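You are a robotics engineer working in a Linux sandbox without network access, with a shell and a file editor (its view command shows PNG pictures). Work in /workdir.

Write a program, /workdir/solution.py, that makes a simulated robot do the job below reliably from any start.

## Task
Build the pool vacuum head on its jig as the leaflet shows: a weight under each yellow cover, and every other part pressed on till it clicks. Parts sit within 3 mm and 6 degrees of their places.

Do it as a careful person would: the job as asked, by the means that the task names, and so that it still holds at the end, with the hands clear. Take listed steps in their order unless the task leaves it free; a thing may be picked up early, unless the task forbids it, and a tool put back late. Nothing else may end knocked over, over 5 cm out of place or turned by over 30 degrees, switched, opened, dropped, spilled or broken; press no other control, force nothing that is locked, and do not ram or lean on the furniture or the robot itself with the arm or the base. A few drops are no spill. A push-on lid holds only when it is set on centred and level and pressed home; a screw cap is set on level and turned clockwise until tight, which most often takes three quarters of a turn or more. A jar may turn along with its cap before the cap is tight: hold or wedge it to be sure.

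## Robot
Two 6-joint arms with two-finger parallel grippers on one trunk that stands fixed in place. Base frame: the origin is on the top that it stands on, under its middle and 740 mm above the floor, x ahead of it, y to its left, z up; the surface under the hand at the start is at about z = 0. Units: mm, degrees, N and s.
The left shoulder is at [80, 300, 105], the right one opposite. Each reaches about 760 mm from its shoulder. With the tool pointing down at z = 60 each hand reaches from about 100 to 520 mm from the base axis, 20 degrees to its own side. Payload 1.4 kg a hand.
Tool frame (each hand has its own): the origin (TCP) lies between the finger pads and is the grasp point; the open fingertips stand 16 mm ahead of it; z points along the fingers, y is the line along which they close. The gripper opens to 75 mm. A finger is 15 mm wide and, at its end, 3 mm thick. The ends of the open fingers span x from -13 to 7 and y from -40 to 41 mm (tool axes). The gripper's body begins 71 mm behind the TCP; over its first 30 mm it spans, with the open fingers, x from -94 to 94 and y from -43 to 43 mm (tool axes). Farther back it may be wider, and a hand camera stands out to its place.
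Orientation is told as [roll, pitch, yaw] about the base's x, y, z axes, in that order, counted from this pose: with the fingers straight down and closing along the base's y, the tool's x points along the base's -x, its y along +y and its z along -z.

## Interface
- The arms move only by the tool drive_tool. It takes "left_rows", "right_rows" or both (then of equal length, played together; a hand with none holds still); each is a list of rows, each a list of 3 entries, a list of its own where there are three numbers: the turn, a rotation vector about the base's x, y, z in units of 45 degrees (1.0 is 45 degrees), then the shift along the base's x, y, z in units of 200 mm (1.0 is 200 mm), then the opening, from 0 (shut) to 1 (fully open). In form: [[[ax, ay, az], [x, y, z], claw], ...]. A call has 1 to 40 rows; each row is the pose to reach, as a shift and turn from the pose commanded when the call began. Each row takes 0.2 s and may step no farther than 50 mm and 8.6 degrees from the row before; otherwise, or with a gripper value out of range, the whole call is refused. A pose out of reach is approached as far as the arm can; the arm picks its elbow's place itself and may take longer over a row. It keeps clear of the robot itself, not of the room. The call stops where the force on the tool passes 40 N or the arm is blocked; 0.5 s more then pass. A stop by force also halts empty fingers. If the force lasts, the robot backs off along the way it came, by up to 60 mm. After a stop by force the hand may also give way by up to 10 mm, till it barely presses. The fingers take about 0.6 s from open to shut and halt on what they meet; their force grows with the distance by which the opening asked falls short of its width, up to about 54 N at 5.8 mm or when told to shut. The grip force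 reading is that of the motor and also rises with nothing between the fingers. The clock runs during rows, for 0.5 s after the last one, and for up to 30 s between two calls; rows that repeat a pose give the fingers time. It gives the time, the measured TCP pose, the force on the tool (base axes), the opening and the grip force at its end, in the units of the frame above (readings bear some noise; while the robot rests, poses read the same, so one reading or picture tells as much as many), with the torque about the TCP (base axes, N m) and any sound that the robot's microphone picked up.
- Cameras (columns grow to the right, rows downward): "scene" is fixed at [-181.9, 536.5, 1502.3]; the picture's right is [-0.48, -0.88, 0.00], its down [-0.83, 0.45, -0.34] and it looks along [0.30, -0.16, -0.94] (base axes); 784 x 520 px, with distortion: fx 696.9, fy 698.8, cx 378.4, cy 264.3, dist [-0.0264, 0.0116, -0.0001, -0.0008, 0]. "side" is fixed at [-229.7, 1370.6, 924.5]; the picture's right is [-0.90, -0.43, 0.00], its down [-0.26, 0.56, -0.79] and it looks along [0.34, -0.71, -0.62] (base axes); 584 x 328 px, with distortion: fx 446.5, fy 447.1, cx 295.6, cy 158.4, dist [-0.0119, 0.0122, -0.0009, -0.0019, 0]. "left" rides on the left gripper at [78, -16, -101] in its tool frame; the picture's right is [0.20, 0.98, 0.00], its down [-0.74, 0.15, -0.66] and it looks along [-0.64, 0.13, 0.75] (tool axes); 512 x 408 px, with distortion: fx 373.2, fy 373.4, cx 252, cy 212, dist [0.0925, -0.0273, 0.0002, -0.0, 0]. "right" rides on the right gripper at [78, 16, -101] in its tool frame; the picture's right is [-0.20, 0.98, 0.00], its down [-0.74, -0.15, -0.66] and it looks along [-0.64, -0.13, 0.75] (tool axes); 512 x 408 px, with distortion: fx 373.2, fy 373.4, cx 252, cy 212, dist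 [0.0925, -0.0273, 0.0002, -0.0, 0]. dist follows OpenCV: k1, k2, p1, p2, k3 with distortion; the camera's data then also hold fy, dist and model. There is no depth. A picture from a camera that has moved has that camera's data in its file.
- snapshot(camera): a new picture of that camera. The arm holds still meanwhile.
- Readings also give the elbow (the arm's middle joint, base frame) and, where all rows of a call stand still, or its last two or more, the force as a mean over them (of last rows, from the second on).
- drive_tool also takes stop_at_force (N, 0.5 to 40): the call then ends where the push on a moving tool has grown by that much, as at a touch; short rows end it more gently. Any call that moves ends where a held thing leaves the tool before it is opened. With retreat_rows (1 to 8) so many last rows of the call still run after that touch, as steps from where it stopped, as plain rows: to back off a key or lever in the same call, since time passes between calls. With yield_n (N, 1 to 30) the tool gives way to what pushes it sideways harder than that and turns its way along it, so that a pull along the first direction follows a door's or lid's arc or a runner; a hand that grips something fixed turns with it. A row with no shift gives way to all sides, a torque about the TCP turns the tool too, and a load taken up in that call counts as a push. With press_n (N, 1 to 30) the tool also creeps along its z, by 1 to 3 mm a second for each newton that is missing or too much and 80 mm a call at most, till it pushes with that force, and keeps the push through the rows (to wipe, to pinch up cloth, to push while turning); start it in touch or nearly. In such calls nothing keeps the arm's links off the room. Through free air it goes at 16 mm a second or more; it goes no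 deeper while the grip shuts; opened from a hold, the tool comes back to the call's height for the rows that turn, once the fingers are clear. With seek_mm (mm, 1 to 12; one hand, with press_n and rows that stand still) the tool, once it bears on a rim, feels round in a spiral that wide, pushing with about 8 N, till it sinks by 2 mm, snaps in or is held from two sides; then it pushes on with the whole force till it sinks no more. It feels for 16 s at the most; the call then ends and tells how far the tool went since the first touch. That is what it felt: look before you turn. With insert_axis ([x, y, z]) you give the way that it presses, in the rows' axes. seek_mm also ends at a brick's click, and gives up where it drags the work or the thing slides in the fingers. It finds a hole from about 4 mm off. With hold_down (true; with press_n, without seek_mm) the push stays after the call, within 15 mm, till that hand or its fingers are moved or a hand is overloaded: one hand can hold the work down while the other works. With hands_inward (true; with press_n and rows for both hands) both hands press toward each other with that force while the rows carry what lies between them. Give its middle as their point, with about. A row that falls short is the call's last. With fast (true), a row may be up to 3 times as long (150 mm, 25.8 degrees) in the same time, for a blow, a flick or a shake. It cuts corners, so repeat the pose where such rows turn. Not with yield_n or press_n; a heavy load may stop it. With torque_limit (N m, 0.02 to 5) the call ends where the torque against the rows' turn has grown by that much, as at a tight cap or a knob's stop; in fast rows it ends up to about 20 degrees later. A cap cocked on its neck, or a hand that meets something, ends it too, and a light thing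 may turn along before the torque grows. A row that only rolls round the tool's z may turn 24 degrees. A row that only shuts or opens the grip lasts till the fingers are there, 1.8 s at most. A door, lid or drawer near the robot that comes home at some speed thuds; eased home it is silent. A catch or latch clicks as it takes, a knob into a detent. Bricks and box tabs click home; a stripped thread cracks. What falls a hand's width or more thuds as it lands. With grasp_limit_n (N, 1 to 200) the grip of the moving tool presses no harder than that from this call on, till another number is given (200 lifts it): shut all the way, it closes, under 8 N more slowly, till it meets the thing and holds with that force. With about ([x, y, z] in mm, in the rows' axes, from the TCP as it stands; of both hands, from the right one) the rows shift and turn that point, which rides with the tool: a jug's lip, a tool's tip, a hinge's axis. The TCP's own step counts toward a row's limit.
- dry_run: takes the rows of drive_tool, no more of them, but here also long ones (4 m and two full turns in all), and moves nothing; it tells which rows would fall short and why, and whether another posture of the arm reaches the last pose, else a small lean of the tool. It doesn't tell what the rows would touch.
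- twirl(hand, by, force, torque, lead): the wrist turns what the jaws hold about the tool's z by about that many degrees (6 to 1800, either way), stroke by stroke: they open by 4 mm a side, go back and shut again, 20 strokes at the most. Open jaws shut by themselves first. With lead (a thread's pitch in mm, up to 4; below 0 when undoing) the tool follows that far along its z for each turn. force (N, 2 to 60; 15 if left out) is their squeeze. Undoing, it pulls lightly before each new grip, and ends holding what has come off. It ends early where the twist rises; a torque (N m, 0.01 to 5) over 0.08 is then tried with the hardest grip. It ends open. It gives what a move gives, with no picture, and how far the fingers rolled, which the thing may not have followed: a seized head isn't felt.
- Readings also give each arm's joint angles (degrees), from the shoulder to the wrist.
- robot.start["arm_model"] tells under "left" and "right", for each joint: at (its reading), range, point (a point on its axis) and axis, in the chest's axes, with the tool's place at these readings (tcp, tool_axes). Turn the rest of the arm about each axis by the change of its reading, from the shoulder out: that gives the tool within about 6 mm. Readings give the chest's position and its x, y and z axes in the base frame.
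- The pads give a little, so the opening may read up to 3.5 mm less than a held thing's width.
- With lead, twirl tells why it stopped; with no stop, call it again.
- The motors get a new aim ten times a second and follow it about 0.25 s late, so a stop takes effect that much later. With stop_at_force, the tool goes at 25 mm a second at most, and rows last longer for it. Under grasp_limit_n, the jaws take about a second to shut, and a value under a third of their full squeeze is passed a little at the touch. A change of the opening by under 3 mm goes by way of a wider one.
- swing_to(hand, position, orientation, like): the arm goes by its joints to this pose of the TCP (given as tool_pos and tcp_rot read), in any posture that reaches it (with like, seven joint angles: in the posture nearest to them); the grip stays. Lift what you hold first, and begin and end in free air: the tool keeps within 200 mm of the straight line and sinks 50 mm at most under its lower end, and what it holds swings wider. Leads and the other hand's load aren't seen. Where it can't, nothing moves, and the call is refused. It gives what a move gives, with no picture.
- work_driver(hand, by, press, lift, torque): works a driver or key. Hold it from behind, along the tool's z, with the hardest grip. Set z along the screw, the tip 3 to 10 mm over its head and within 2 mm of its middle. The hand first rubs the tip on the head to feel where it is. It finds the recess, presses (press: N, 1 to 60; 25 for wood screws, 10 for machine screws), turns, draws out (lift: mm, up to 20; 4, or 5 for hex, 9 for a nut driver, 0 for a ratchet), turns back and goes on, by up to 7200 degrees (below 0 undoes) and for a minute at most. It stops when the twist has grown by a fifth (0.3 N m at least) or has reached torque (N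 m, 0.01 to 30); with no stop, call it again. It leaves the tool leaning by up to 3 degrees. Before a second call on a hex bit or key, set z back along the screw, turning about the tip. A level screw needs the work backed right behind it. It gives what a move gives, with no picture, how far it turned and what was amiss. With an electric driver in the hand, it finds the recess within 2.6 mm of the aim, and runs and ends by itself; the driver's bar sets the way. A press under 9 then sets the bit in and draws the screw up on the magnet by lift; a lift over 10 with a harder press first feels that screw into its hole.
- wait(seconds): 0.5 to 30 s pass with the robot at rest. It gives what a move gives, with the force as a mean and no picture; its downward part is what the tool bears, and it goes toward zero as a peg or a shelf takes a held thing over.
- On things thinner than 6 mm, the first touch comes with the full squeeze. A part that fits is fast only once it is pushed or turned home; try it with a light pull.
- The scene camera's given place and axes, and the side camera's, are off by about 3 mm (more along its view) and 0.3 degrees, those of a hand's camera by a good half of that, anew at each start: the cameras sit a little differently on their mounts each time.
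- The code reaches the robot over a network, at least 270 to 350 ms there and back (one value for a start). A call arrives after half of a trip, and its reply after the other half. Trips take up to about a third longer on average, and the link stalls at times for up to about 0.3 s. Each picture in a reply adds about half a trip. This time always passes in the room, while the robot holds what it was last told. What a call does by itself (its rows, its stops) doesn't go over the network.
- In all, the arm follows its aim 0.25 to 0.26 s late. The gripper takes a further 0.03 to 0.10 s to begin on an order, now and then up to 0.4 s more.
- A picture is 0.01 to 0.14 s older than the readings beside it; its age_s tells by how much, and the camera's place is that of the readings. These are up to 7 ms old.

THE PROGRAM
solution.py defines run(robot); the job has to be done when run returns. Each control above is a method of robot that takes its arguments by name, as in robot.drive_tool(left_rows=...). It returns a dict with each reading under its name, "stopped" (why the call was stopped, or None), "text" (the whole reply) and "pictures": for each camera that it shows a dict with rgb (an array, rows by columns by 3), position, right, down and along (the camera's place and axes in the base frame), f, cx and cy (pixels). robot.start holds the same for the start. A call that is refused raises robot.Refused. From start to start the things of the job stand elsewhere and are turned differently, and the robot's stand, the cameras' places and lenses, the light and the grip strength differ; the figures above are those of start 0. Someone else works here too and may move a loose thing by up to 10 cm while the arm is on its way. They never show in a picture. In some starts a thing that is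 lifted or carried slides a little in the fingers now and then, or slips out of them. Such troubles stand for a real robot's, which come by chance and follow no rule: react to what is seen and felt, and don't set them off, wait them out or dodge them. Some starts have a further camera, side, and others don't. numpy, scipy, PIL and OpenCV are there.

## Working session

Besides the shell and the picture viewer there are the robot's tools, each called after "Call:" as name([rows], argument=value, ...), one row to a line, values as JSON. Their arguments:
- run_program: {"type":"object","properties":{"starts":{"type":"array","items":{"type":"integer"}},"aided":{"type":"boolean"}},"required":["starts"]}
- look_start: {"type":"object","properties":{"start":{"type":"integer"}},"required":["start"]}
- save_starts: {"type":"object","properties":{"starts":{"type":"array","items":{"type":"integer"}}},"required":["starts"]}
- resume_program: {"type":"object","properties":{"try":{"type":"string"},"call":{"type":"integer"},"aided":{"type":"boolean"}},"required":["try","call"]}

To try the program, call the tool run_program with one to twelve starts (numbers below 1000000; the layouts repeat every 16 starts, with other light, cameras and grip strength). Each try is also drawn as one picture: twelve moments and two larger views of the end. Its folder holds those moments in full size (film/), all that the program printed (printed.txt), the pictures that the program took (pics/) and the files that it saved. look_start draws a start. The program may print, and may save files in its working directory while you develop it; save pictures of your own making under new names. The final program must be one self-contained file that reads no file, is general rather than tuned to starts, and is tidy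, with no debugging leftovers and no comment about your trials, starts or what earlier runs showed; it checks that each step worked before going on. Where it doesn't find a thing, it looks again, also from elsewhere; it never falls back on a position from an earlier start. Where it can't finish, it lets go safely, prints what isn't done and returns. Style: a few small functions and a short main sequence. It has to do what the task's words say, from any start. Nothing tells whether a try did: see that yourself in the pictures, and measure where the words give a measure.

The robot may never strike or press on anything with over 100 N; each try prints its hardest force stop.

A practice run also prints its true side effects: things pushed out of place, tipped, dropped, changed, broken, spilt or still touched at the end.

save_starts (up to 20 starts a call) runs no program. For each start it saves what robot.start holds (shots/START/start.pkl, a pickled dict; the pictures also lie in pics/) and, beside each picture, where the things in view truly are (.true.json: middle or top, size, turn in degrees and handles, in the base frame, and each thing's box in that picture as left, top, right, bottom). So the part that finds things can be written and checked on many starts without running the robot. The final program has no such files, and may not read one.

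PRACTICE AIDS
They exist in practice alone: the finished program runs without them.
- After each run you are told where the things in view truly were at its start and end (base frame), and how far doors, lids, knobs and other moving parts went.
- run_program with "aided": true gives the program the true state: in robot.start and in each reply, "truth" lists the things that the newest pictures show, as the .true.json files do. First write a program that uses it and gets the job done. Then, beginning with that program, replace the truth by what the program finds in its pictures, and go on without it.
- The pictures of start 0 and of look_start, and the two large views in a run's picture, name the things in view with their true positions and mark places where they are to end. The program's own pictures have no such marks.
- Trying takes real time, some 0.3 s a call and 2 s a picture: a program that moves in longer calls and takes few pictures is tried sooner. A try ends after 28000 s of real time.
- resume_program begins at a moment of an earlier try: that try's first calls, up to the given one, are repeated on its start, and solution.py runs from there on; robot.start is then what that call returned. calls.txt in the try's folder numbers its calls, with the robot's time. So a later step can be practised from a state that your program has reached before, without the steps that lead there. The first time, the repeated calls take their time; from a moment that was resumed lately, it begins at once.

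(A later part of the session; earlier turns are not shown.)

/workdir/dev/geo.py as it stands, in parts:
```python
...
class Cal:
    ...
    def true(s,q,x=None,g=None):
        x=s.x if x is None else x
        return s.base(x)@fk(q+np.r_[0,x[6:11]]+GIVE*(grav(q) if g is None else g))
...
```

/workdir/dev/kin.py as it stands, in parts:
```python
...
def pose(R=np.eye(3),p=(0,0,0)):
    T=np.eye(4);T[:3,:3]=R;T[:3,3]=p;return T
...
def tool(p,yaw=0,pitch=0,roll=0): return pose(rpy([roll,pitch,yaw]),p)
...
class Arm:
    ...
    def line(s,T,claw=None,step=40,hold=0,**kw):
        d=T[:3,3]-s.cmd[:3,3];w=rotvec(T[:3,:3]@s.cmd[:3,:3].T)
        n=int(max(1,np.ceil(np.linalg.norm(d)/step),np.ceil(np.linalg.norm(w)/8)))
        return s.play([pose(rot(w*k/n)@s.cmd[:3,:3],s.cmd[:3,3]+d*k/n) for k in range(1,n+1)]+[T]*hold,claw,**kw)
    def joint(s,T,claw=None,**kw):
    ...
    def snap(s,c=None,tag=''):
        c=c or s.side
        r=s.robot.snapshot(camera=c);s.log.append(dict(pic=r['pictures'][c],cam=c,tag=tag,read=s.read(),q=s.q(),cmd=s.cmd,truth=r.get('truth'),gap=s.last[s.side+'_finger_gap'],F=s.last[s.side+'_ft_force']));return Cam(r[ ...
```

Call:
resume_program(try="runs/008_start0", call=46)

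```text
start 0: the program ran to its end; ended at 81 s after 14 calls; force stops 0; side effects: none; picture: runs/009_start0/film.png
truly, at the start (base frame, mm): steel weight middle [122.0, -33.0, 7.0], turned 170.0 degrees; steel weight middle [115.0, 117.0, 7.0], turned 19.0 degrees; steel weight middle [427.0, 374.0, 7.0], turned 18.0 degrees; steel weight middle [306.0, 102.0, 7.0], turned -47.0 degrees; vacuum wheel middle [539.0, 642.0, 18.0], turned -67.0 degrees; vacuum wheel middle [241.0, 810.0, 18.0], turned -53.0 degrees; vacuum wheel middle [103.0, 664.0, 18.0], turned -173.0 degrees; vacuum wheel middle [265.0, 674.0, 27.0], turned -44.0 degrees; vacuum wheel middle [383.0, 773.0, 14.0], turned 55.0 degrees; vacuum wheel middle [282.0, 795.0, 14.0], turned -85.0 degrees; vacuum wheel middle [254.0, 577.0, 18.0], turned -129.0 degrees; vacuum wheel middle [169.0, 713.0, 18.0], turned -120.0 degrees; weight cover middle [423.0, 219.0, 9.0], turned 14.0 degrees; weight cover middle [369.0, -34.0, 9.0], turned 77.0 degrees; weight cover middle [407.0, 90.0, 9.0], turned 133.0 degrees; weight cover middle [510.0, -51.0, 9.0], turned -112.0 degrees
truly, at the end (base frame, mm): steel weight middle [122.0, -33.0, 7.0], turned 170.0 degrees; steel weight middle [115.0, 117.0, 7.0], turned 19.0 degrees; steel weight middle [427.0, 374.0, 7.0], turned 18.0 degrees; steel weight middle [306.0, 102.0, 7.0], turned -47.0 degrees; vacuum wheel middle [539.0, 642.0, 18.0], turned -67.0 degrees; vacuum wheel middle [241.0, 810.0, 18.0], turned -53.0 degrees; vacuum wheel middle [323.0, 494.0, 34.0], turned 90.0 degrees; vacuum wheel middle [265.0, 674.0, 27.0], turned -44.0 degrees; vacuum wheel middle [383.0, 773.0, 14.0], turned 55.0 degrees; vacuum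 wheel middle [282.0, 795.0, 14.0], turned -85.0 degrees; vacuum wheel middle [254.0, 577.0, 18.0], turned -129.0 degrees; vacuum wheel middle [169.0, 713.0, 18.0], turned -120.0 degrees; weight cover middle [423.0, 219.0, 9.0], turned 14.0 degrees; weight cover middle [369.0, -34.0, 9.0], turned 77.0 degrees; weight cover middle [407.0, 90.0, 9.0], turned 133.0 degrees; weight cover middle [510.0, -51.0, 9.0], turned -112.0 degrees
65.1 cmd [325.3 489.8  78.1] read [325.0, 489.4, 79.1] [-1.0, 1.1, 2.2] F [-2.4, -0.4, -1.4] gap 0.0  
66.4 cmd [325.3 489.8  70.1] read [325.9, 489.1, 72.2] [-1.0, 1.1, 2.2] F [0.0, 2.0, 1.2] gap 0.0  
67.6 cmd [325.3 489.8  68.6] read [325.5, 489.6, 71.2] [-1.0, 1.1, 2.3] F [-1.4, 0.4, 0.3] gap 0.0  
68.9 cmd [325.3 489.8  67.1] read [326.0, 489.7, 69.0] [-1.0, 1.1, 2.2] F [-0.3, 0.5, 0.2] gap 0.0  
70.1 cmd [325.3 489.8  65.6] read [325.6, 489.2, 68.7] [-1.0, 1.0, 2.2] F [1.7, 2.0, 5.9] gap 0.0  {'heard': 'snap'}
71.4 cmd [325.3 489.8  64.1] read [325.6, 489.3, 68.5] [-1.0, 1.0, 2.2] F [5.1, 3.4, 8.4] gap 0.0  
72.6 cmd [325.3 489.8  62.6] read [325.3, 489.6, 68.1] [-0.9, 1.0, 2.3] F [3.9, 2.9, 11.7] gap 0.0  
73.9 cmd [325.3 489.8  61.1] read [325.3, 489.5, 67.8] [-0.8, 0.9, 2.2] F [3.4, 2.2, 14.7] gap 0.0  
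75.1 cmd [325.3 489.8  59.6] read [325.3, 489.5, 67.6] [-0.7, 1.0, 2.2] F [2.6, 1.6, 15.6] gap 0.0  
76.4 cmd [325.3 489.8  58.1] read [325.1, 489.6, 67.3] [-0.6, 1.0, 2.2] F [4.4, 2.0, 18.9] gap 0.0  
77.7 cmd [325.3 489.8  56.6] read [324.8, 489.8, 67.0] [-0.5, 1.0, 2.2] F [4.2, 1.3, 20.5] gap 0.0  
78.9 cmd [325.3 489.8  55.1] read [324.2, 489.6, 66.4] [-0.4, 1.1, 2.2] F [2.9, 0.5, 23.9] gap 0.0  
80.2 cmd [325.3 489.8  53.6] read [323.3, 489.1, 65.7] [-0.4, 1.2, 2.2] F [3.3, 0.2, 23.6] gap 0.0  
81.2 cmd [325.3 489.8  73.6] read [325.4, 489.5, 75.3] [-0.9, 1.1, 2.3] F [-1.4, -0.8, -1.2] gap 0.0
```

```bash
cd /workdir; cat > t.py <<'E'
import sys;sys.path.insert(0,'dev')
from kin import *
import pickle,json
for s in range(16):
    st=pickle.load(open(f'shots/{s}/start.pkl','rb'));th={}
    for c in('scene','side'):
        for t in json.load(open(f'shots/{s}/pics/000_{c}.true.json'))['things']: th[tuple(t['centre'])]=t
    o=[]
    for t in th.values():
        d=np.array(t['centre'][:2])-[60,300];r=np.hypot(*d);a=(t['yaw']-np.degrees(np.arctan2(d[1],d[0]))+90)%180-90
        if r>545 or r<170 or t['centre'][2] not in(7,9,18,19): o.append('%s r%d a%d z%d'%(t['name'].split()[1][:3],r,a,t['centre'][2]))
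    print(s,len(th),st['left_tool_pos'],st['left_tcp_rot'],st['right_tool_pos'],'|',', '.join(o))
E
python3 t.py
```

```text
0 16 [397.0, 298.0, 131.8] [-0.1, 0.4, 0.2] [397.2, -297.8, 131.3] | whe r588 a77 z18, whe r426 a74 z27, whe r572 a0 z14, whe r542 a29 z14, cov r570 a-74 z9
1 16 [159.1, 539.4, 131.1] [0.4, 0.2, 0.2] [398.8, -297.9, 130.6] | wei r630 a-65 z7, whe r698 a35 z18, whe r486 a53 z27, whe r673 a58 z18, whe r676 a-31 z18, whe r621 a-89 z18
2 16 [399.5, 297.9, 113.7] [-0.1, -0.4, 0.1] [398.3, -298.4, 130.6] | wei r609 a-40 z7, whe r660 a-43 z18, whe r579 a-19 z18, whe r599 a-10 z18
3 16 [70.1, 571.2, 131.4] [0.3, 0.1, 0.2] [398.8, -297.8, 131.0] | whe r565 a44 z18, whe r538 a36 z14, whe r664 a-59 z14
4 16 [398.1, 298.0, 131.4] [-0.1, -0.1, 0.1] [398.9, -297.7, 131.0] | wei r154 a66 z7, wei r163 a-27 z7, whe r594 a-75 z18, whe r620 a-72 z18, whe r403 a37 z27, whe r443 a-79 z27, whe r577 a56 z18, cov r564 a70 z9
5 16 [397.4, 297.8, 132.3] [-0.2, 0.2, 0.1] [399.0, -297.8, 130.8] | wei r152 a37 z7, wei r609 a53 z7, whe r676 a82 z18, whe r588 a63 z18, whe r592 a70 z18, cov r598 a29 z9
6 16 [397.2, 297.9, 131.5] [-0.1, 0.2, 0.1] [398.8, -297.4, 130.6] | wei r585 a69 z7, whe r704 a-71 z18, whe r554 a80 z28, whe r636 a-82 z18, whe r579 a-62 z18
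7 16 [400.1, 297.8, 114.3] [-0.2, -0.5, 0.1] [398.0, -298.2, 130.8] | whe r508 a-31 z14, whe r572 a-11 z18, whe r598 a52 z18, cov r553 a11 z9
8 16 [399.3, 297.7, 116.2] [-0.2, -0.3, 0.1] [398.9, -297.9, 130.7] | wei r570 a57 z7, whe r565 a77 z18, whe r603 a12 z18, whe r623 a64 z18, whe r415 a-62 z27, whe r613 a-26 z18
9 16 [397.7, 297.8, 131.8] [-0.2, 0.0, 0.1] [398.9, -298.2, 130.8] | whe r655 a61 z18, whe r462 a87 z27, whe r587 a-30 z18, whe r551 a-24 z18, whe r388 a69 z14, cov r586 a49 z9
10 16 [399.7, 297.8, 117.5] [-0.2, -0.4, 0.1] [399.5, -297.9, 130.5] | whe r437 a54 z14, whe r605 a-26 z18, whe r463 a67 z27, whe r625 a-76 z18, cov r576 a-11 z9
11 16 [397.0, 297.7, 132.0] [-0.2, 0.3, 0.1] [398.4, -298.0, 131.0] | wei r583 a-48 z7, wei r125 a30 z7, whe r576 a-19 z18, whe r304 a-65 z14, whe r430 a-23 z27, whe r611 a47 z18, whe r590 a36 z18
12 16 [399.9, 297.6, 110.4] [-0.2, -0.4, 0.1] [399.6, -297.8, 130.6] | whe r644 a-4 z18, whe r580 a42 z18, whe r668 a82 z18, whe r449 a43 z27, cov r550 a55 z9
13 16 [398.7, 298.2, 131.4] [-0.1, -0.1, 0.2] [398.9, -297.7, 130.7] | whe r109 a52 z18, whe r624 a57 z18
14 16 [398.6, 298.0, 128.5] [-0.1, -0.1, 0.2] [396.7, -298.4, 131.0] | wei r168 a-16 z7, whe r581 a-61 z18, whe r470 a9 z27, cov r622 a14 z9
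15 16 [398.9, 297.9, 123.0] [-0.2, -0.3, 0.2] [397.3, -297.8, 131.5] | whe r566 a74 z14, whe r466 a26 z27, whe r593 a89 z18, whe r678 a10 z18, cov r596 a60 z9
```

```bash
cd /workdir; cat > dev/exp.py <<'E'
from geo import *
import pickle,sys
def run(robot):
    sys.stdout=open('out.txt','w',buffering=1)
    L=Arm(robot,'left');R=Arm(robot,'right')
    q=ik(L.cmd);r=ik(tool([360,300,220],0,-35));r[0]=q[0]
    L.joint(fk(r));s=ik(tool([460,300,220],0,-35));s[0]=-140;r[0]=-100;L.joint(fk(r));L.joint(fk(s))
    R.line(pose(p=[-60,-120,0])@R.cmd)
    L.snap('scene')
    if 'side' in robot.start['pictures']: L.snap('side')
    pickle.dump(L.log,open('log.pkl','wb'));sys.stdout.close();sys.stdout=sys.__stdout__
E
```

```text
(no output)
```

Call:
run_program(starts=[16,17,18,19,20,21,22,23], aided=true)

```text
start 16: the program ran to its end; ended at 10 s after 6 calls; force stops 0; side effects: none; picture: runs/010_start16/film.png
truly, at the start (base frame, mm): steel weight middle [122.0, -33.0, 7.0], turned 170.0 degrees; steel weight middle [115.0, 117.0, 7.0], turned 19.0 degrees; steel weight middle [427.0, 374.0, 7.0], turned 18.0 degrees; steel weight middle [306.0, 102.0, 7.0], turned -47.0 degrees; vacuum wheel middle [539.0, 642.0, 18.0], turned -67.0 degrees; vacuum wheel middle [241.0, 810.0, 18.0], turned -53.0 degrees; vacuum wheel middle [103.0, 664.0, 18.0], turned -173.0 degrees; vacuum wheel middle [265.0, 674.0, 27.0], turned -44.0 degrees; vacuum wheel middle [383.0, 773.0, 14.0], turned 55.0 degrees; vacuum wheel middle [282.0, 795.0, 14.0], turned -85.0 degrees; vacuum wheel middle [254.0, 577.0, 18.0], turned -129.0 degrees; vacuum wheel middle [169.0, 713.0, 18.0], turned -120.0 degrees; weight cover middle [423.0, 219.0, 9.0],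 turned 14.0 degrees; weight cover middle [369.0, -34.0, 9.0], turned 77.0 degrees; weight cover middle [407.0, 90.0, 9.0], turned 133.0 degrees; weight cover middle [510.0, -51.0, 9.0], turned -112.0 degrees
truly, at the end (base frame, mm): steel weight middle [122.0, -33.0, 7.0], turned 170.0 degrees; steel weight middle [115.0, 117.0, 7.0], turned 19.0 degrees; steel weight middle [427.0, 374.0, 7.0], turned 18.0 degrees; steel weight middle [306.0, 102.0, 7.0], turned -47.0 degrees; vacuum wheel middle [539.0, 642.0, 18.0], turned -67.0 degrees; vacuum wheel middle [241.0, 810.0, 18.0], turned -53.0 degrees; vacuum wheel middle [103.0, 664.0, 18.0], turned -173.0 degrees; vacuum wheel middle [265.0, 674.0, 27.0], turned -44.0 degrees; vacuum wheel middle [383.0, 773.0, 14.0], turned 55.0 degrees; vacuum wheel middle [282.0, 795.0, 14.0], turned -85.0 degrees; vacuum wheel middle [254.0, 577.0, 18.0], turned -129.0 degrees; vacuum wheel middle [169.0, 713.0, 18.0], turned -120.0 degrees; weight cover middle [423.0, 219.0, 9.0], turned 14.0 degrees; weight cover middle [369.0, -34.0, 9.0], turned 77.0 degrees; weight cover middle [407.0, 90.0, 9.0], turned 133.0 degrees; weight cover middle [510.0, -51.0, 9.0], turned -112.0 degrees

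start 17: the program ran to its end; ended at 10 s after 6 calls; force stops 0; side effects: none; picture: runs/010_start17/film.png
truly, at the start (base frame, mm): steel weight middle [345.0, 104.0, 7.0], turned -78.0 degrees; steel weight middle [444.0, 87.0, 7.0], turned 134.0 degrees; steel weight middle [593.0, -37.0, 7.0], turned -98.0 degrees; steel weight middle [207.0, 47.0, 7.0], turned 53.0 degrees; vacuum wheel middle [625.0, 711.0, 18.0], turned 72.0 degrees; vacuum wheel middle [360.0, 683.0, 27.0], turned 105.0 degrees; vacuum wheel middle [490.0, 818.0, 18.0], turned -71.0 degrees; vacuum wheel middle [372.0, 584.0, 18.0], turned 158.0 degrees; vacuum wheel middle [213.0, 610.0, 18.0], turned -125.0 degrees; vacuum wheel middle [641.0, 647.0, 18.0], turned -1.0 degrees; vacuum wheel middle [391.0, 826.0, 18.0], turned 148.0 degrees; vacuum wheel middle [478.0, 477.0, 18.0], turned -104.0 degrees; weight cover middle [364.0, -46.0, 9.0], turned -28.0 degrees; weight cover middle [470.0, 190.0, 9.0], turned -93.0 degrees; weight cover middle [469.0, 317.0, 9.0], turned 167.0 degrees; weight cover middle [451.0, -43.0, 9.0], turned -91.0 degrees
truly, at the end (base frame, mm): steel weight middle [345.0, 104.0, 7.0], turned -78.0 degrees; steel weight middle [444.0, 87.0, 7.0], turned 134.0 degrees; steel weight middle [593.0, -37.0, 7.0], turned -98.0 degrees; steel weight middle [207.0, 47.0, 7.0], turned 53.0 degrees; vacuum wheel middle [625.0, 711.0, 18.0], turned 72.0 degrees; vacuum wheel middle [360.0, 683.0, 27.0], turned 105.0 degrees; vacuum wheel middle [490.0, 818.0, 18.0], turned -71.0 degrees; vacuum wheel middle [372.0, 584.0, 18.0], turned 158.0 degrees; vacuum wheel middle [213.0, 610.0, 18.0], turned -125.0 degrees; vacuum wheel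 middle [641.0, 647.0, 18.0], turned -1.0 degrees; vacuum wheel middle [391.0, 826.0, 18.0], turned 148.0 degrees; vacuum wheel middle [478.0, 477.0, 18.0], turned -104.0 degrees; weight cover middle [364.0, -46.0, 9.0], turned -28.0 degrees; weight cover middle [470.0, 190.0, 9.0], turned -93.0 degrees; weight cover middle [469.0, 317.0, 9.0], turned 167.0 degrees; weight cover middle [451.0, -43.0, 9.0], turned -91.0 degrees

start 18: the program ran to its end; ended at 10 s after 6 calls; force stops 0; side effects: none; picture: runs/010_start18/film.png
truly, at the start (base frame, mm): steel weight middle [186.0, 28.0, 7.0], turned 81.0 degrees; steel weight middle [259.0, -53.0, 7.0], turned 127.0 degrees; steel weight middle [600.0, 17.0, 7.0], turned -68.0 degrees; steel weight middle [262.0, 73.0, 7.0], turned -89.0 degrees; vacuum wheel middle [486.0, 805.0, 18.0], turned -174.0 degrees; vacuum wheel middle [310.0, 560.0, 18.0], turned -89.0 degrees; vacuum wheel middle [504.0, 672.0, 18.0], turned -160.0 degrees; vacuum wheel middle [111.0, 506.0, 18.0], turned 0.0 degrees; vacuum wheel middle [383.0, 805.0, 18.0], turned -133.0 degrees; vacuum wheel middle [405.0, 346.0, 18.0], turned -66.0 degrees; vacuum wheel middle [161.0, 641.0, 18.0], turned -59.0 degrees; vacuum wheel middle [165.0, 745.0, 18.0], turned -164.0 degrees; weight cover middle [411.0, 235.0, 9.0], turned -97.0 degrees; weight cover middle [378.0, -76.0, 9.0], turned -43.0 degrees; weight cover middle [361.0, 97.0, 9.0], turned -106.0 degrees; weight cover middle [403.0, 18.0, 9.0], turned -83.0 degrees
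truly, at the end (base frame, mm): steel weight middle [186.0, 28.0, 7.0], turned 81.0 degrees; steel weight middle [259.0, -53.0, 7.0], turned 127.0 degrees; steel weight middle [600.0, 17.0, 7.0], turned -68.0 degrees; steel weight middle [262.0, 73.0, 7.0], turned -89.0 degrees; vacuum wheel middle [486.0, 805.0, 18.0], turned -174.0 degrees; vacuum wheel middle [310.0, 560.0, 18.0], turned -89.0 degrees; vacuum wheel middle [504.0, 672.0, 18.0], turned -160.0 degrees; vacuum wheel middle [111.0, 506.0, 18.0], turned 0.0 degrees; vacuum wheel middle [383.0, 805.0, 18.0], turned -133.0 degrees; vacuum wheel middle [405.0, 346.0, 18.0], turned -66.0 degrees; vacuum wheel middle [161.0, 641.0, 18.0], turned -59.0 degrees; vacuum wheel middle [165.0, 745.0, 18.0], turned -164.0 degrees; weight cover middle [411.0, 235.0, 9.0], turned -97.0 degrees; weight cover middle [378.0, -76.0, 9.0], turned -43.0 degrees; weight cover middle [361.0, 97.0, 9.0], turned -106.0 degrees; weight cover middle [403.0, 18.0, 9.0], turned -83.0 degrees

start 19: the program ran to its end; ended at 10 s after 6 calls; force stops 0; side effects: none; picture: runs/010_start19/film.png
truly, at the start (base frame, mm): steel weight middle [144.0, 62.0, 7.0], turned 140.0 degrees; steel weight middle [231.0, 28.0, 7.0], turned 143.0 degrees; steel weight middle [340.0, 94.0, 7.0], turned -140.0 degrees; steel weight middle [197.0, -76.0, 7.0], turned -18.0 degrees; vacuum wheel middle [348.0, 787.0, 18.0], turned -76.0 degrees; vacuum wheel middle [290.0, 573.0, 18.0], turned -45.0 degrees; vacuum wheel middle [141.0, 648.0, 18.0], turned 11.0 degrees; vacuum wheel middle [106.0, 513.0, 18.0], turned -78.0 degrees; vacuum wheel middle [109.0, 764.0, 18.0], turned 117.0 degrees; vacuum wheel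 middle [530.0, 562.0, 14.0], turned -114.0 degrees; vacuum wheel middle [416.0, 329.0, 18.0], turned -173.0 degrees; vacuum wheel middle [560.0, 739.0, 14.0], turned 162.0 degrees; weight cover middle [411.0, 228.0, 9.0], turned 101.0 degrees; weight cover middle [422.0, 97.0, 9.0], turned 158.0 degrees; weight cover middle [406.0, -74.0, 9.0], turned -135.0 degrees; weight cover middle [531.0, 45.0, 9.0], turned 100.0 degrees
truly, at the end (base frame, mm): steel weight middle [144.0, 62.0, 7.0], turned 140.0 degrees; steel weight middle [231.0, 28.0, 7.0], turned 143.0 degrees; steel weight middle [340.0, 94.0, 7.0], turned -140.0 degrees; steel weight middle [197.0, -76.0, 7.0], turned -18.0 degrees; vacuum wheel middle [348.0, 787.0, 18.0], turned -76.0 degrees; vacuum wheel middle [290.0, 573.0, 18.0], turned -45.0 degrees; vacuum wheel middle [141.0, 648.0, 18.0], turned 11.0 degrees; vacuum wheel middle [106.0, 513.0, 18.0], turned -78.0 degrees; vacuum wheel middle [109.0, 764.0, 18.0], turned 117.0 degrees; vacuum wheel middle [530.0, 562.0, 14.0], turned -114.0 degrees; vacuum wheel middle [416.0, 329.0, 18.0], turned -173.0 degrees; vacuum wheel middle [557.0, 741.0, 14.0], turned 151.0 degrees; weight cover middle [411.0, 228.0, 9.0], turned 101.0 degrees; weight cover middle [422.0, 97.0, 9.0], turned 158.0 degrees; weight cover middle [406.0, -74.0, 9.0], turned -135.0 degrees; weight cover middle [531.0, 45.0, 9.0], turned 100.0 degrees

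start 20: the program ran to its end; ended at 10 s after 6 calls; force stops 0; side effects: none; picture: runs/010_start20/film.png
truly, at the start (base frame, mm): steel weight middle [99.0, -56.0, 7.0], turned -39.0 degrees; steel weight middle [121.0, 158.0, 7.0], turned 0.0 degrees; steel weight middle [286.0, 47.0, 7.0], turned 62.0 degrees; steel weight middle [37.0, 138.0, 7.0], turned -126.0 degrees; vacuum wheel middle [369.0, 572.0, 18.0], turned 33.0 degrees; vacuum wheel middle [366.0, 810.0, 18.0], turned -16.0 degrees; vacuum wheel middle [504.0, 572.0, 18.0], turned -86.0 degrees; vacuum wheel middle [61.0, 523.0, 18.0], turned -89.0 degrees; vacuum wheel middle [502.0, 736.0, 18.0], turned -28.0 degrees; vacuum wheel middle [309.0, 617.0, 27.0], turned -91.0 degrees; vacuum wheel middle [257.0, 697.0, 27.0], turned -16.0 degrees; vacuum wheel middle [514.0, 657.0, 18.0], turned 95.0 degrees; weight cover middle [426.0, 316.0, 9.0], turned -60.0 degrees; weight cover middle [417.0, 145.0, 9.0], turned -107.0 degrees; weight cover middle [556.0, 30.0, 9.0], turned 42.0 degrees; weight cover middle [398.0, -115.0, 9.0], turned 27.0 degrees
truly, at the end (base frame, mm): steel weight middle [99.0, -56.0, 7.0], turned -39.0 degrees; steel weight middle [121.0, 158.0, 7.0], turned 0.0 degrees; steel weight middle [286.0, 47.0, 7.0], turned 62.0 degrees; steel weight middle [37.0, 138.0, 7.0], turned -126.0 degrees; vacuum wheel middle [369.0, 572.0, 18.0], turned 33.0 degrees; vacuum wheel middle [366.0, 810.0, 18.0], turned -16.0 degrees; vacuum wheel middle [504.0, 572.0, 18.0], turned -86.0 degrees; vacuum wheel middle [61.0, 523.0, 18.0], turned -89.0 degrees; vacuum wheel middle [502.0, 736.0, 18.0], turned -28.0 degrees; vacuum wheel middle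 [309.0, 617.0, 27.0], turned -91.0 degrees; vacuum wheel middle [257.0, 697.0, 27.0], turned -16.0 degrees; vacuum wheel middle [514.0, 657.0, 18.0], turned 95.0 degrees; weight cover middle [426.0, 316.0, 9.0], turned -60.0 degrees; weight cover middle [417.0, 145.0, 9.0], turned -107.0 degrees; weight cover middle [556.0, 30.0, 9.0], turned 42.0 degrees; weight cover middle [398.0, -115.0, 9.0], turned 27.0 degrees

start 21: the program ran to its end; ended at 10 s after 6 calls; force stops 0; side effects: none; picture: runs/010_start21/film.png
truly, at the start (base frame, mm): steel weight middle [166.0, 191.0, 7.0], turned 172.0 degrees; steel weight middle [119.0, 2.0, 7.0], turned 174.0 degrees; steel weight middle [614.0, 46.0, 7.0], turned -151.0 degrees; steel weight middle [490.0, 15.0, 7.0], turned -73.0 degrees; vacuum wheel middle [310.0, 569.0, 18.0], turned -165.0 degrees; vacuum wheel middle [486.0, 826.0, 18.0], turned -47.0 degrees; vacuum wheel middle [368.0, 802.0, 18.0], turned -58.0 degrees; vacuum wheel middle [111.0, 625.0, 18.0], turned -17.0 degrees; vacuum wheel middle [206.0, 605.0, 18.0], turned 63.0 degrees; vacuum wheel middle [205.0, 781.0, 18.0], turned -101.0 degrees; vacuum wheel middle [554.0, 627.0, 18.0], turned 104.0 degrees; vacuum wheel middle [394.0, 572.0, 18.0], turned -140.0 degrees; weight cover middle [478.0, 285.0, 9.0], turned -97.0 degrees; weight cover middle [368.0, 71.0, 9.0], turned -145.0 degrees; weight cover middle [267.0, 73.0, 9.0], turned -66.0 degrees; weight cover middle [533.0, -67.0, 9.0], turned -8.0 degrees
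truly, at the end (base frame, mm): steel weight middle [166.0, 191.0, 7.0], turned 172.0 degrees; steel weight middle [119.0, 2.0, 7.0], turned 174.0 degrees; steel weight middle [614.0, 46.0, 7.0], turned -151.0 degrees; steel weight middle [490.0, 15.0, 7.0], turned -73.0 degrees; vacuum wheel middle [310.0, 569.0, 18.0], turned -165.0 degrees; vacuum wheel middle [486.0, 826.0, 18.0], turned -47.0 degrees; vacuum wheel middle [368.0, 802.0, 18.0], turned -58.0 degrees; vacuum wheel middle [111.0, 625.0, 18.0], turned -17.0 degrees; vacuum wheel middle [206.0, 605.0, 18.0], turned 63.0 degrees; vacuum wheel middle [205.0, 781.0, 18.0], turned -101.0 degrees; vacuum wheel middle [554.0, 627.0, 18.0], turned 104.0 degrees; vacuum wheel middle [394.0, 572.0, 18.0], turned -140.0 degrees; weight cover middle [478.0, 285.0, 9.0], turned -97.0 degrees; weight cover middle [368.0, 71.0, 9.0], turned -145.0 degrees; weight cover middle [267.0, 73.0, 9.0], turned -66.0 degrees; weight cover middle [533.0, -67.0, 9.0], turned -8.0 degrees

start 22: the program ran to its end; ended at 10 s after 6 calls; force stops 0; side effects: none; picture: runs/010_start22/film.png
truly, at the start (base frame, mm): steel weight middle [150.0, 94.0, 7.0], turned 144.0 degrees; steel weight middle [276.0, 62.0, 7.0], turned -69.0 degrees; steel weight middle [557.0, -9.0, 7.0], turned 38.0 degrees; steel weight middle [401.0, 138.0, 7.0], turned -29.0 degrees; vacuum wheel middle [168.0, 569.0, 18.0], turned -34.0 degrees; vacuum wheel middle [602.0, 750.0, 18.0], turned 148.0 degrees; vacuum wheel middle [345.0, 776.0, 28.0], turned -40.0 degrees; vacuum wheel middle [123.0, 664.0, 18.0], turned -88.0 degrees; vacuum wheel middle [210.0, 663.0, 18.0], turned 87.0 degrees; vacuum wheel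 middle [414.0, 612.0, 18.0], turned -94.0 degrees; vacuum wheel middle [582.0, 664.0, 18.0], turned -48.0 degrees; vacuum wheel middle [227.0, 855.0, 18.0], turned -169.0 degrees; weight cover middle [466.0, 348.0, 9.0], turned -69.0 degrees; weight cover middle [461.0, 241.0, 9.0], turned 21.0 degrees; weight cover middle [480.0, 60.0, 9.0], turned 175.0 degrees; weight cover middle [566.0, 106.0, 9.0], turned 106.0 degrees
truly, at the end (base frame, mm): steel weight middle [150.0, 94.0, 7.0], turned 144.0 degrees; steel weight middle [276.0, 62.0, 7.0], turned -69.0 degrees; steel weight middle [557.0, -9.0, 7.0], turned 38.0 degrees; steel weight middle [401.0, 138.0, 7.0], turned -29.0 degrees; vacuum wheel middle [168.0, 569.0, 18.0], turned -34.0 degrees; vacuum wheel middle [602.0, 750.0, 18.0], turned 148.0 degrees; vacuum wheel middle [345.0, 776.0, 28.0], turned -40.0 degrees; vacuum wheel middle [123.0, 664.0, 18.0], turned -88.0 degrees; vacuum wheel middle [210.0, 663.0, 18.0], turned 87.0 degrees; vacuum wheel middle [414.0, 612.0, 18.0], turned -94.0 degrees; vacuum wheel middle [582.0, 664.0, 18.0], turned -48.0 degrees; vacuum wheel middle [227.0, 855.0, 18.0], turned -169.0 degrees; weight cover middle [466.0, 348.0, 9.0], turned -69.0 degrees; weight cover middle [461.0, 241.0, 9.0], turned 21.0 degrees; weight cover middle [480.0, 60.0, 9.0], turned 175.0 degrees; weight cover middle [566.0, 106.0, 9.0], turned 106.0 degrees

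start 23: the program ran to its end; ended at 11 s after 6 calls; force stops 0; side effects: none; picture: runs/010_start23/film.png
truly, at the start (base frame, mm): steel weight middle [232.0, 14.0, 7.0], turned -14.0 degrees; steel weight middle [356.0, -106.0, 7.0], turned -150.0 degrees; steel weight middle [342.0, 85.0, 7.0], turned -130.0 degrees; steel weight middle [447.0, 20.0, 7.0], turned -164.0 degrees; vacuum wheel middle [222.0, 782.0, 14.0], turned 40.0 degrees; vacuum wheel middle [421.0, 456.0, 18.0], turned 69.0 degrees; vacuum wheel middle [279.0, 829.0, 18.0], turned -124.0 degrees; vacuum wheel middle [99.0, 663.0, 18.0], turned 11.0 degrees; vacuum wheel middle [306.0, 581.0, 18.0], turned 3.0 degrees; vacuum wheel middle [82.0, 541.0, 18.0], turned -15.0 degrees; vacuum wheel middle [565.0, 621.0, 18.0], turned 85.0 degrees; vacuum wheel middle [153.0, 645.0, 18.0], turned -76.0 degrees; weight cover middle [420.0, 270.0, 9.0], turned -88.0 degrees; weight cover middle [420.0, 190.0, 9.0], turned -93.0 degrees; weight cover middle [467.0, -75.0, 9.0], turned 149.0 degrees; weight cover middle [79.0, 125.0, 9.0], turned 40.0 degrees
truly, at the end (base frame, mm): steel weight middle [232.0, 14.0, 7.0], turned -14.0 degrees; steel weight middle [356.0, -106.0, 7.0], turned -150.0 degrees; steel weight middle [342.0, 85.0, 7.0], turned -130.0 degrees; steel weight middle [447.0, 20.0, 7.0], turned -164.0 degrees; vacuum wheel middle [222.0, 782.0, 14.0], turned 40.0 degrees; vacuum wheel middle [421.0, 456.0, 18.0], turned 69.0 degrees; vacuum wheel middle [279.0, 829.0, 18.0], turned -124.0 degrees; vacuum wheel middle [99.0, 663.0, 18.0], turned 11.0 degrees; vacuum wheel middle [306.0, 581.0, 18.0], turned 3.0 degrees; vacuum wheel middle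 [82.0, 541.0, 18.0], turned -15.0 degrees; vacuum wheel middle [565.0, 621.0, 18.0], turned 85.0 degrees; vacuum wheel middle [153.0, 645.0, 18.0], turned -76.0 degrees; weight cover middle [420.0, 270.0, 9.0], turned -88.0 degrees; weight cover middle [420.0, 190.0, 9.0], turned -93.0 degrees; weight cover middle [467.0, -75.0, 9.0], turned 149.0 degrees; weight cover middle [79.0, 125.0, 9.0], turned 40.0 degrees
```

Call:
run_program(starts=[24,25,26,27,28,29,30,31], aided=true)

```text
start 24: the program ran to its end; ended at 10 s after 6 calls; force stops 0; side effects: none; picture: runs/011_start24/film.png
truly, at the start (base frame, mm): steel weight middle [378.0, -99.0, 7.0], turned 47.0 degrees; steel weight middle [129.0, -35.0, 7.0], turned -172.0 degrees; steel weight middle [188.0, 34.0, 7.0], turned 92.0 degrees; steel weight middle [470.0, -97.0, 7.0], turned 13.0 degrees; vacuum wheel middle [325.0, 800.0, 18.0], turned 140.0 degrees; vacuum wheel middle [585.0, 598.0, 18.0], turned 42.0 degrees; vacuum wheel middle [425.0, 805.0, 18.0], turned 119.0 degrees; vacuum wheel middle [214.0, 812.0, 18.0], turned -72.0 degrees; vacuum wheel middle [167.0, 730.0, 18.0], turned -142.0 degrees; vacuum wheel middle [252.0, 668.0, 27.0], turned 0.0 degrees; vacuum wheel middle [45.0, 614.0, 18.0], turned 66.0 degrees; vacuum wheel middle [522.0, 704.0, 18.0], turned -165.0 degrees; weight cover middle [422.0, 296.0, 9.0], turned 94.0 degrees; weight cover middle [410.0, 110.0, 9.0], turned -112.0 degrees; weight cover middle [446.0, 24.0, 9.0], turned 180.0 degrees; weight cover middle [288.0, -52.0, 9.0], turned -24.0 degrees
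truly, at the end (base frame, mm): steel weight middle [378.0, -99.0, 7.0], turned 47.0 degrees; steel weight middle [129.0, -35.0, 7.0], turned -172.0 degrees; steel weight middle [188.0, 34.0, 7.0], turned 92.0 degrees; steel weight middle [470.0, -97.0, 7.0], turned 13.0 degrees; vacuum wheel middle [325.0, 800.0, 18.0], turned 140.0 degrees; vacuum wheel middle [585.0, 598.0, 18.0], turned 42.0 degrees; vacuum wheel middle [425.0, 805.0, 18.0], turned 119.0 degrees; vacuum wheel middle [214.0, 812.0, 18.0], turned -72.0 degrees; vacuum wheel middle [167.0, 730.0, 18.0], turned -142.0 degrees; vacuum wheel middle [252.0, 668.0, 27.0], turned 0.0 degrees; vacuum wheel middle [45.0, 614.0, 18.0], turned 66.0 degrees; vacuum wheel middle [522.0, 704.0, 18.0], turned -165.0 degrees; weight cover middle [422.0, 296.0, 9.0], turned 94.0 degrees; weight cover middle [410.0, 110.0, 9.0], turned -112.0 degrees; weight cover middle [446.0, 24.0, 9.0], turned 180.0 degrees; weight cover middle [288.0, -52.0, 9.0], turned -24.0 degrees

start 25: the program ran to its end; ended at 10 s after 6 calls; force stops 0; side effects: none; picture: runs/011_start25/film.png
truly, at the start (base frame, mm): steel weight middle [360.0, 2.0, 7.0], turned -20.0 degrees; steel weight middle [124.0, 92.0, 7.0], turned -29.0 degrees; steel weight middle [356.0, 103.0, 7.0], turned 164.0 degrees; steel weight middle [187.0, 1.0, 7.0], turned 143.0 degrees; vacuum wheel middle [178.0, 687.0, 18.0], turned 51.0 degrees; vacuum wheel middle [509.0, 777.0, 18.0], turned 108.0 degrees; vacuum wheel middle [343.0, 666.0, 27.0], turned -40.0 degrees; vacuum wheel middle [182.0, 612.0, 18.0], turned -70.0 degrees; vacuum wheel middle [288.0, 841.0, 18.0], turned 37.0 degrees; vacuum wheel middle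 [502.0, 630.0, 18.0], turned 12.0 degrees; vacuum wheel middle [273.0, 766.0, 18.0], turned -123.0 degrees; vacuum wheel middle [322.0, 587.0, 14.0], turned -63.0 degrees; weight cover middle [426.0, 241.0, 9.0], turned 31.0 degrees; weight cover middle [224.0, 85.0, 9.0], turned 89.0 degrees; weight cover middle [431.0, 124.0, 9.0], turned -87.0 degrees; weight cover middle [581.0, 31.0, 9.0], turned -158.0 degrees
truly, at the end (base frame, mm): steel weight middle [360.0, 2.0, 7.0], turned -20.0 degrees; steel weight middle [124.0, 92.0, 7.0], turned -29.0 degrees; steel weight middle [356.0, 103.0, 7.0], turned 164.0 degrees; steel weight middle [187.0, 1.0, 7.0], turned 143.0 degrees; vacuum wheel middle [178.0, 687.0, 18.0], turned 51.0 degrees; vacuum wheel middle [509.0, 777.0, 18.0], turned 108.0 degrees; vacuum wheel middle [343.0, 666.0, 27.0], turned -40.0 degrees; vacuum wheel middle [182.0, 612.0, 18.0], turned -70.0 degrees; vacuum wheel middle [288.0, 841.0, 18.0], turned 37.0 degrees; vacuum wheel middle [502.0, 630.0, 18.0], turned 12.0 degrees; vacuum wheel middle [273.0, 766.0, 18.0], turned -123.0 degrees; vacuum wheel middle [322.0, 587.0, 14.0], turned -63.0 degrees; weight cover middle [426.0, 241.0, 9.0], turned 31.0 degrees; weight cover middle [224.0, 85.0, 9.0], turned 89.0 degrees; weight cover middle [431.0, 124.0, 9.0], turned -87.0 degrees; weight cover middle [581.0, 31.0, 9.0], turned -158.0 degrees

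start 26: the program ran to its end; ended at 10 s after 6 calls; force stops 0; side effects: none; picture: runs/011_start26/film.png
truly, at the start (base frame, mm): steel weight middle [253.0, -56.0, 7.0], turned 8.0 degrees; steel weight middle [57.0, 112.0, 7.0], turned 43.0 degrees; steel weight middle [439.0, 359.0, 7.0], turned -172.0 degrees; steel weight middle [134.0, 101.0, 7.0], turned -139.0 degrees; vacuum wheel middle [524.0, 578.0, 18.0], turned 153.0 degrees; vacuum wheel middle [305.0, 571.0, 18.0], turned -169.0 degrees; vacuum wheel middle [179.0, 721.0, 14.0], turned 129.0 degrees; vacuum wheel middle [530.0, 681.0, 18.0], turned -167.0 degrees; vacuum wheel middle [172.0, 625.0, 18.0], turned 113.0 degrees; vacuum wheel middle [124.0, 742.0, 18.0], turned -105.0 degrees; vacuum wheel middle [346.0, 665.0, 27.0], turned 119.0 degrees; vacuum wheel middle [381.0, 837.0, 18.0], turned 163.0 degrees; weight cover middle [427.0, 115.0, 9.0], turned -135.0 degrees; weight cover middle [258.0, 65.0, 9.0], turned -179.0 degrees; weight cover middle [568.0, 27.0, 9.0], turned -40.0 degrees; weight cover middle [395.0, -26.0, 9.0], turned 15.0 degrees
truly, at the end (base frame, mm): steel weight middle [253.0, -56.0, 7.0], turned 8.0 degrees; steel weight middle [57.0, 112.0, 7.0], turned 43.0 degrees; steel weight middle [439.0, 359.0, 7.0], turned -172.0 degrees; steel weight middle [134.0, 101.0, 7.0], turned -139.0 degrees; vacuum wheel middle [524.0, 578.0, 18.0], turned 153.0 degrees; vacuum wheel middle [305.0, 571.0, 18.0], turned -169.0 degrees; vacuum wheel middle [175.0, 723.0, 14.0], turned 136.0 degrees; vacuum wheel middle [530.0, 681.0, 18.0], turned -167.0 degrees; vacuum wheel middle [172.0, 625.0, 18.0], turned 113.0 degrees; vacuum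 wheel middle [124.0, 742.0, 18.0], turned -105.0 degrees; vacuum wheel middle [346.0, 665.0, 27.0], turned 119.0 degrees; vacuum wheel middle [381.0, 837.0, 18.0], turned 163.0 degrees; weight cover middle [427.0, 115.0, 9.0], turned -135.0 degrees; weight cover middle [258.0, 65.0, 9.0], turned -179.0 degrees; weight cover middle [568.0, 27.0, 9.0], turned -40.0 degrees; weight cover middle [395.0, -26.0, 9.0], turned 15.0 degrees

start 27: the program ran to its end; ended at 10 s after 6 calls; force stops 0; side effects: none; picture: runs/011_start27/film.png
truly, at the start (base frame, mm): steel weight middle [198.0, -49.0, 7.0], turned 100.0 degrees; steel weight middle [284.0, -19.0, 7.0], turned 83.0 degrees; steel weight middle [584.0, 44.0, 7.0], turned 105.0 degrees; steel weight middle [117.0, 188.0, 7.0], turned 147.0 degrees; vacuum wheel middle [124.0, 742.0, 18.0], turned 144.0 degrees; vacuum wheel middle [260.0, 841.0, 18.0], turned -130.0 degrees; vacuum wheel middle [185.0, 578.0, 14.0], turned 0.0 degrees; vacuum wheel middle [38.0, 511.0, 18.0], turned -163.0 degrees; vacuum wheel middle [236.0, 693.0, 27.0], turned 42.0 degrees; vacuum wheel middle [348.0, 572.0, 18.0], turned -154.0 degrees; vacuum wheel middle [589.0, 606.0, 18.0], turned 78.0 degrees; vacuum wheel middle [396.0, 785.0, 18.0], turned -88.0 degrees; weight cover middle [431.0, 290.0, 9.0], turned -16.0 degrees; weight cover middle [429.0, 208.0, 9.0], turned -94.0 degrees; weight cover middle [268.0, 91.0, 9.0], turned -70.0 degrees; weight cover middle [411.0, 50.0, 9.0], turned 88.0 degrees
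truly, at the end (base frame, mm): steel weight middle [198.0, -49.0, 7.0], turned 100.0 degrees; steel weight middle [284.0, -19.0, 7.0], turned 83.0 degrees; steel weight middle [584.0, 44.0, 7.0], turned 105.0 degrees; steel weight middle [117.0, 188.0, 7.0], turned 147.0 degrees; vacuum wheel middle [124.0, 742.0, 18.0], turned 144.0 degrees; vacuum wheel middle [260.0, 841.0, 18.0], turned -130.0 degrees; vacuum wheel middle [185.0, 578.0, 14.0], turned 0.0 degrees; vacuum wheel middle [38.0, 511.0, 18.0], turned -163.0 degrees; vacuum wheel middle [236.0, 693.0, 27.0], turned 42.0 degrees; vacuum wheel middle [348.0, 572.0, 18.0], turned -154.0 degrees; vacuum wheel middle [589.0, 606.0, 18.0], turned 78.0 degrees; vacuum wheel middle [396.0, 785.0, 18.0], turned -88.0 degrees; weight cover middle [431.0, 290.0, 9.0], turned -16.0 degrees; weight cover middle [429.0, 208.0, 9.0], turned -94.0 degrees; weight cover middle [268.0, 91.0, 9.0], turned -70.0 degrees; weight cover middle [411.0, 50.0, 9.0], turned 88.0 degrees

start 28: the program ran to its end; ended at 11 s after 6 calls; force stops 0; side effects: none; picture: runs/011_start28/film.png
truly, at the start (base frame, mm): steel weight middle [133.0, 48.0, 7.0], turned -36.0 degrees; steel weight middle [277.0, 41.0, 7.0], turned 133.0 degrees; steel weight middle [404.0, 89.0, 7.0], turned -171.0 degrees; steel weight middle [273.0, 113.0, 7.0], turned 58.0 degrees; vacuum wheel middle [550.0, 719.0, 18.0], turned 36.0 degrees; vacuum wheel middle [145.0, 606.0, 18.0], turned -27.0 degrees; vacuum wheel middle [524.0, 649.0, 18.0], turned 79.0 degrees; vacuum wheel middle [439.0, 358.0, 18.0], turned -169.0 degrees; vacuum wheel middle [476.0, 823.0, 18.0], turned 134.0 degrees; vacuum wheel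 middle [228.0, 717.0, 27.0], turned -68.0 degrees; vacuum wheel middle [347.0, 575.0, 18.0], turned 142.0 degrees; vacuum wheel middle [274.0, 592.0, 18.0], turned 132.0 degrees; weight cover middle [487.0, -47.0, 9.0], turned -164.0 degrees; weight cover middle [423.0, 195.0, 9.0], turned -91.0 degrees; weight cover middle [246.0, -50.0, 9.0], turned 83.0 degrees; weight cover middle [408.0, -11.0, 9.0], turned -171.0 degrees
truly, at the end (base frame, mm): steel weight middle [133.0, 48.0, 7.0], turned -36.0 degrees; steel weight middle [277.0, 41.0, 7.0], turned 133.0 degrees; steel weight middle [404.0, 89.0, 7.0], turned -171.0 degrees; steel weight middle [273.0, 113.0, 7.0], turned 58.0 degrees; vacuum wheel middle [550.0, 719.0, 18.0], turned 36.0 degrees; vacuum wheel middle [145.0, 606.0, 18.0], turned -27.0 degrees; vacuum wheel middle [524.0, 649.0, 18.0], turned 79.0 degrees; vacuum wheel middle [439.0, 358.0, 18.0], turned -169.0 degrees; vacuum wheel middle [476.0, 823.0, 18.0], turned 134.0 degrees; vacuum wheel middle [228.0, 717.0, 27.0], turned -68.0 degrees; vacuum wheel middle [347.0, 575.0, 18.0], turned 142.0 degrees; vacuum wheel middle [274.0, 592.0, 18.0], turned 132.0 degrees; weight cover middle [487.0, -47.0, 9.0], turned -164.0 degrees; weight cover middle [423.0, 195.0, 9.0], turned -91.0 degrees; weight cover middle [246.0, -50.0, 9.0], turned 83.0 degrees; weight cover middle [408.0, -11.0, 9.0], turned -171.0 degrees

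start 29: the program ran to its end; ended at 11 s after 6 calls; force stops 0; side effects: none; picture: runs/011_start29/film.png
truly, at the start (base frame, mm): steel weight middle [432.0, 121.0, 7.0], turned -23.0 degrees; steel weight middle [162.0, -73.0, 7.0], turned -95.0 degrees; steel weight middle [271.0, 40.0, 7.0], turned 31.0 degrees; steel weight middle [476.0, -3.0, 7.0], turned 70.0 degrees; vacuum wheel middle [434.0, 457.0, 18.0], turned 65.0 degrees; vacuum wheel middle [120.0, 391.0, 18.0], turned -71.0 degrees; vacuum wheel middle [356.0, 577.0, 18.0], turned -21.0 degrees; vacuum wheel middle [164.0, 678.0, 18.0], turned 22.0 degrees; vacuum wheel middle [526.0, 575.0, 18.0], turned -75.0 degrees; vacuum wheel middle [263.0, 565.0, 19.0], turned 9.0 degrees; vacuum wheel middle [66.0, 492.0, 18.0], turned 46.0 degrees; vacuum wheel middle [318.0, 869.0, 18.0], turned 123.0 degrees; weight cover middle [422.0, 233.0, 9.0], turned -145.0 degrees; weight cover middle [420.0, -93.0, 9.0], turned 178.0 degrees; weight cover middle [177.0, 3.0, 9.0], turned 99.0 degrees; weight cover middle [355.0, 55.0, 9.0], turned 3.0 degrees
truly, at the end (base frame, mm): steel weight middle [432.0, 121.0, 7.0], turned -23.0 degrees; steel weight middle [162.0, -73.0, 7.0], turned -95.0 degrees; steel weight middle [271.0, 40.0, 7.0], turned 31.0 degrees; steel weight middle [476.0, -3.0, 7.0], turned 70.0 degrees; vacuum wheel middle [434.0, 457.0, 18.0], turned 65.0 degrees; vacuum wheel middle [120.0, 391.0, 18.0], turned -71.0 degrees; vacuum wheel middle [356.0, 577.0, 18.0], turned -21.0 degrees; vacuum wheel middle [164.0, 678.0, 18.0], turned 22.0 degrees; vacuum wheel middle [526.0, 575.0, 18.0], turned -75.0 degrees; vacuum wheel middle [263.0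, 565.0, 19.0], turned 9.0 degrees; vacuum wheel middle [66.0, 492.0, 18.0], turned 46.0 degrees; vacuum wheel middle [318.0, 869.0, 18.0], turned 123.0 degrees; weight cover middle [422.0, 233.0, 9.0], turned -145.0 degrees; weight cover middle [420.0, -93.0, 9.0], turned 178.0 degrees; weight cover middle [177.0, 3.0, 9.0], turned 99.0 degrees; weight cover middle [355.0, 55.0, 9.0], turned 3.0 degrees

start 30: the program ran to its end; ended at 11 s after 6 calls; force stops 0; side effects: none; picture: runs/011_start30/film.png
truly, at the start (base frame, mm): steel weight middle [116.0, 18.0, 7.0], turned -24.0 degrees; steel weight middle [76.0, 132.0, 7.0], turned 79.0 degrees; steel weight middle [455.0, 26.0, 7.0], turned 107.0 degrees; steel weight middle [341.0, 30.0, 7.0], turned 76.0 degrees; vacuum wheel middle [274.0, 584.0, 18.0], turned -108.0 degrees; vacuum wheel middle [169.0, 714.0, 18.0], turned -75.0 degrees; vacuum wheel middle [286.0, 836.0, 18.0], turned -174.0 degrees; vacuum wheel middle [106.0, 562.0, 18.0], turned -129.0 degrees; vacuum wheel middle [441.0, 475.0, 18.0], turned 172.0 degrees; vacuum wheel middle [175.0, 610.0, 18.0], turned -42.0 degrees; vacuum wheel middle [271.0, 721.0, 27.0], turned -107.0 degrees; vacuum wheel middle [504.0, 611.0, 18.0], turned 136.0 degrees; weight cover middle [401.0, 97.0, 9.0], turned -71.0 degrees; weight cover middle [428.0, 377.0, 9.0], turned -77.0 degrees; weight cover middle [209.0, 26.0, 9.0], turned 0.0 degrees; weight cover middle [586.0, -32.0, 9.0], turned 162.0 degrees
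truly, at the end (base frame, mm): steel weight middle [116.0, 18.0, 7.0], turned -24.0 degrees; steel weight middle [76.0, 132.0, 7.0], turned 79.0 degrees; steel weight middle [455.0, 26.0, 7.0], turned 107.0 degrees; steel weight middle [341.0, 30.0, 7.0], turned 76.0 degrees; vacuum wheel middle [274.0, 584.0, 18.0], turned -108.0 degrees; vacuum wheel middle [169.0, 714.0, 18.0], turned -75.0 degrees; vacuum wheel middle [286.0, 836.0, 18.0], turned -174.0 degrees; vacuum wheel middle [106.0, 562.0, 18.0], turned -129.0 degrees; vacuum wheel middle [441.0, 475.0, 18.0], turned 172.0 degrees; vacuum wheel middle [175.0, 610.0, 18.0], turned -42.0 degrees; vacuum wheel middle [271.0, 721.0, 27.0], turned -107.0 degrees; vacuum wheel middle [504.0, 611.0, 18.0], turned 136.0 degrees; weight cover middle [401.0, 97.0, 9.0], turned -71.0 degrees; weight cover middle [428.0, 377.0, 9.0], turned -77.0 degrees; weight cover middle [209.0, 26.0, 9.0], turned 0.0 degrees; weight cover middle [586.0, -32.0, 9.0], turned 162.0 degrees

start 31: the program ran to its end; ended at 10 s after 6 calls; force stops 0; side effects: none; picture: runs/011_start31/film.png
truly, at the start (base frame, mm): steel weight middle [321.0, -23.0, 7.0], turned -33.0 degrees; steel weight middle [380.0, -85.0, 7.0], turned 94.0 degrees; steel weight middle [361.0, 85.0, 7.0], turned -111.0 degrees; steel weight middle [129.0, 22.0, 7.0], turned 103.0 degrees; vacuum wheel middle [346.0, 789.0, 14.0], turned 134.0 degrees; vacuum wheel middle [354.0, 662.0, 27.0], turned 77.0 degrees; vacuum wheel middle [564.0, 613.0, 18.0], turned 121.0 degrees; vacuum wheel middle [145.0, 511.0, 18.0], turned -102.0 degrees; vacuum wheel middle [402.0, 565.0, 18.0], turned -90.0 degrees; vacuum wheel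 middle [250.0, 602.0, 18.0], turned -119.0 degrees; vacuum wheel middle [562.0, 757.0, 18.0], turned 53.0 degrees; vacuum wheel middle [222.0, 803.0, 18.0], turned -67.0 degrees; weight cover middle [473.0, 205.0, 9.0], turned -46.0 degrees; weight cover middle [244.0, 48.0, 9.0], turned -156.0 degrees; weight cover middle [470.0, 114.0, 9.0], turned -86.0 degrees; weight cover middle [589.0, 25.0, 9.0], turned 33.0 degrees
truly, at the end (base frame, mm): steel weight middle [321.0, -23.0, 7.0], turned -33.0 degrees; steel weight middle [380.0, -85.0, 7.0], turned 94.0 degrees; steel weight middle [361.0, 85.0, 7.0], turned -111.0 degrees; steel weight middle [129.0, 22.0, 7.0], turned 103.0 degrees; vacuum wheel middle [345.0, 793.0, 14.0], turned 123.0 degrees; vacuum wheel middle [354.0, 662.0, 27.0], turned 77.0 degrees; vacuum wheel middle [564.0, 613.0, 18.0], turned 121.0 degrees; vacuum wheel middle [145.0, 511.0, 18.0], turned -102.0 degrees; vacuum wheel middle [402.0, 565.0, 18.0], turned -90.0 degrees; vacuum wheel middle [250.0, 602.0, 18.0], turned -119.0 degrees; vacuum wheel middle [562.0, 757.0, 18.0], turned 53.0 degrees; vacuum wheel middle [222.0, 803.0, 18.0], turned -67.0 degrees; weight cover middle [473.0, 205.0, 9.0], turned -46.0 degrees; weight cover middle [244.0, 48.0, 9.0], turned -156.0 degrees; weight cover middle [470.0, 114.0, 9.0], turned -86.0 degrees; weight cover middle [589.0, 25.0, 9.0], turned 33.0 degrees
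```

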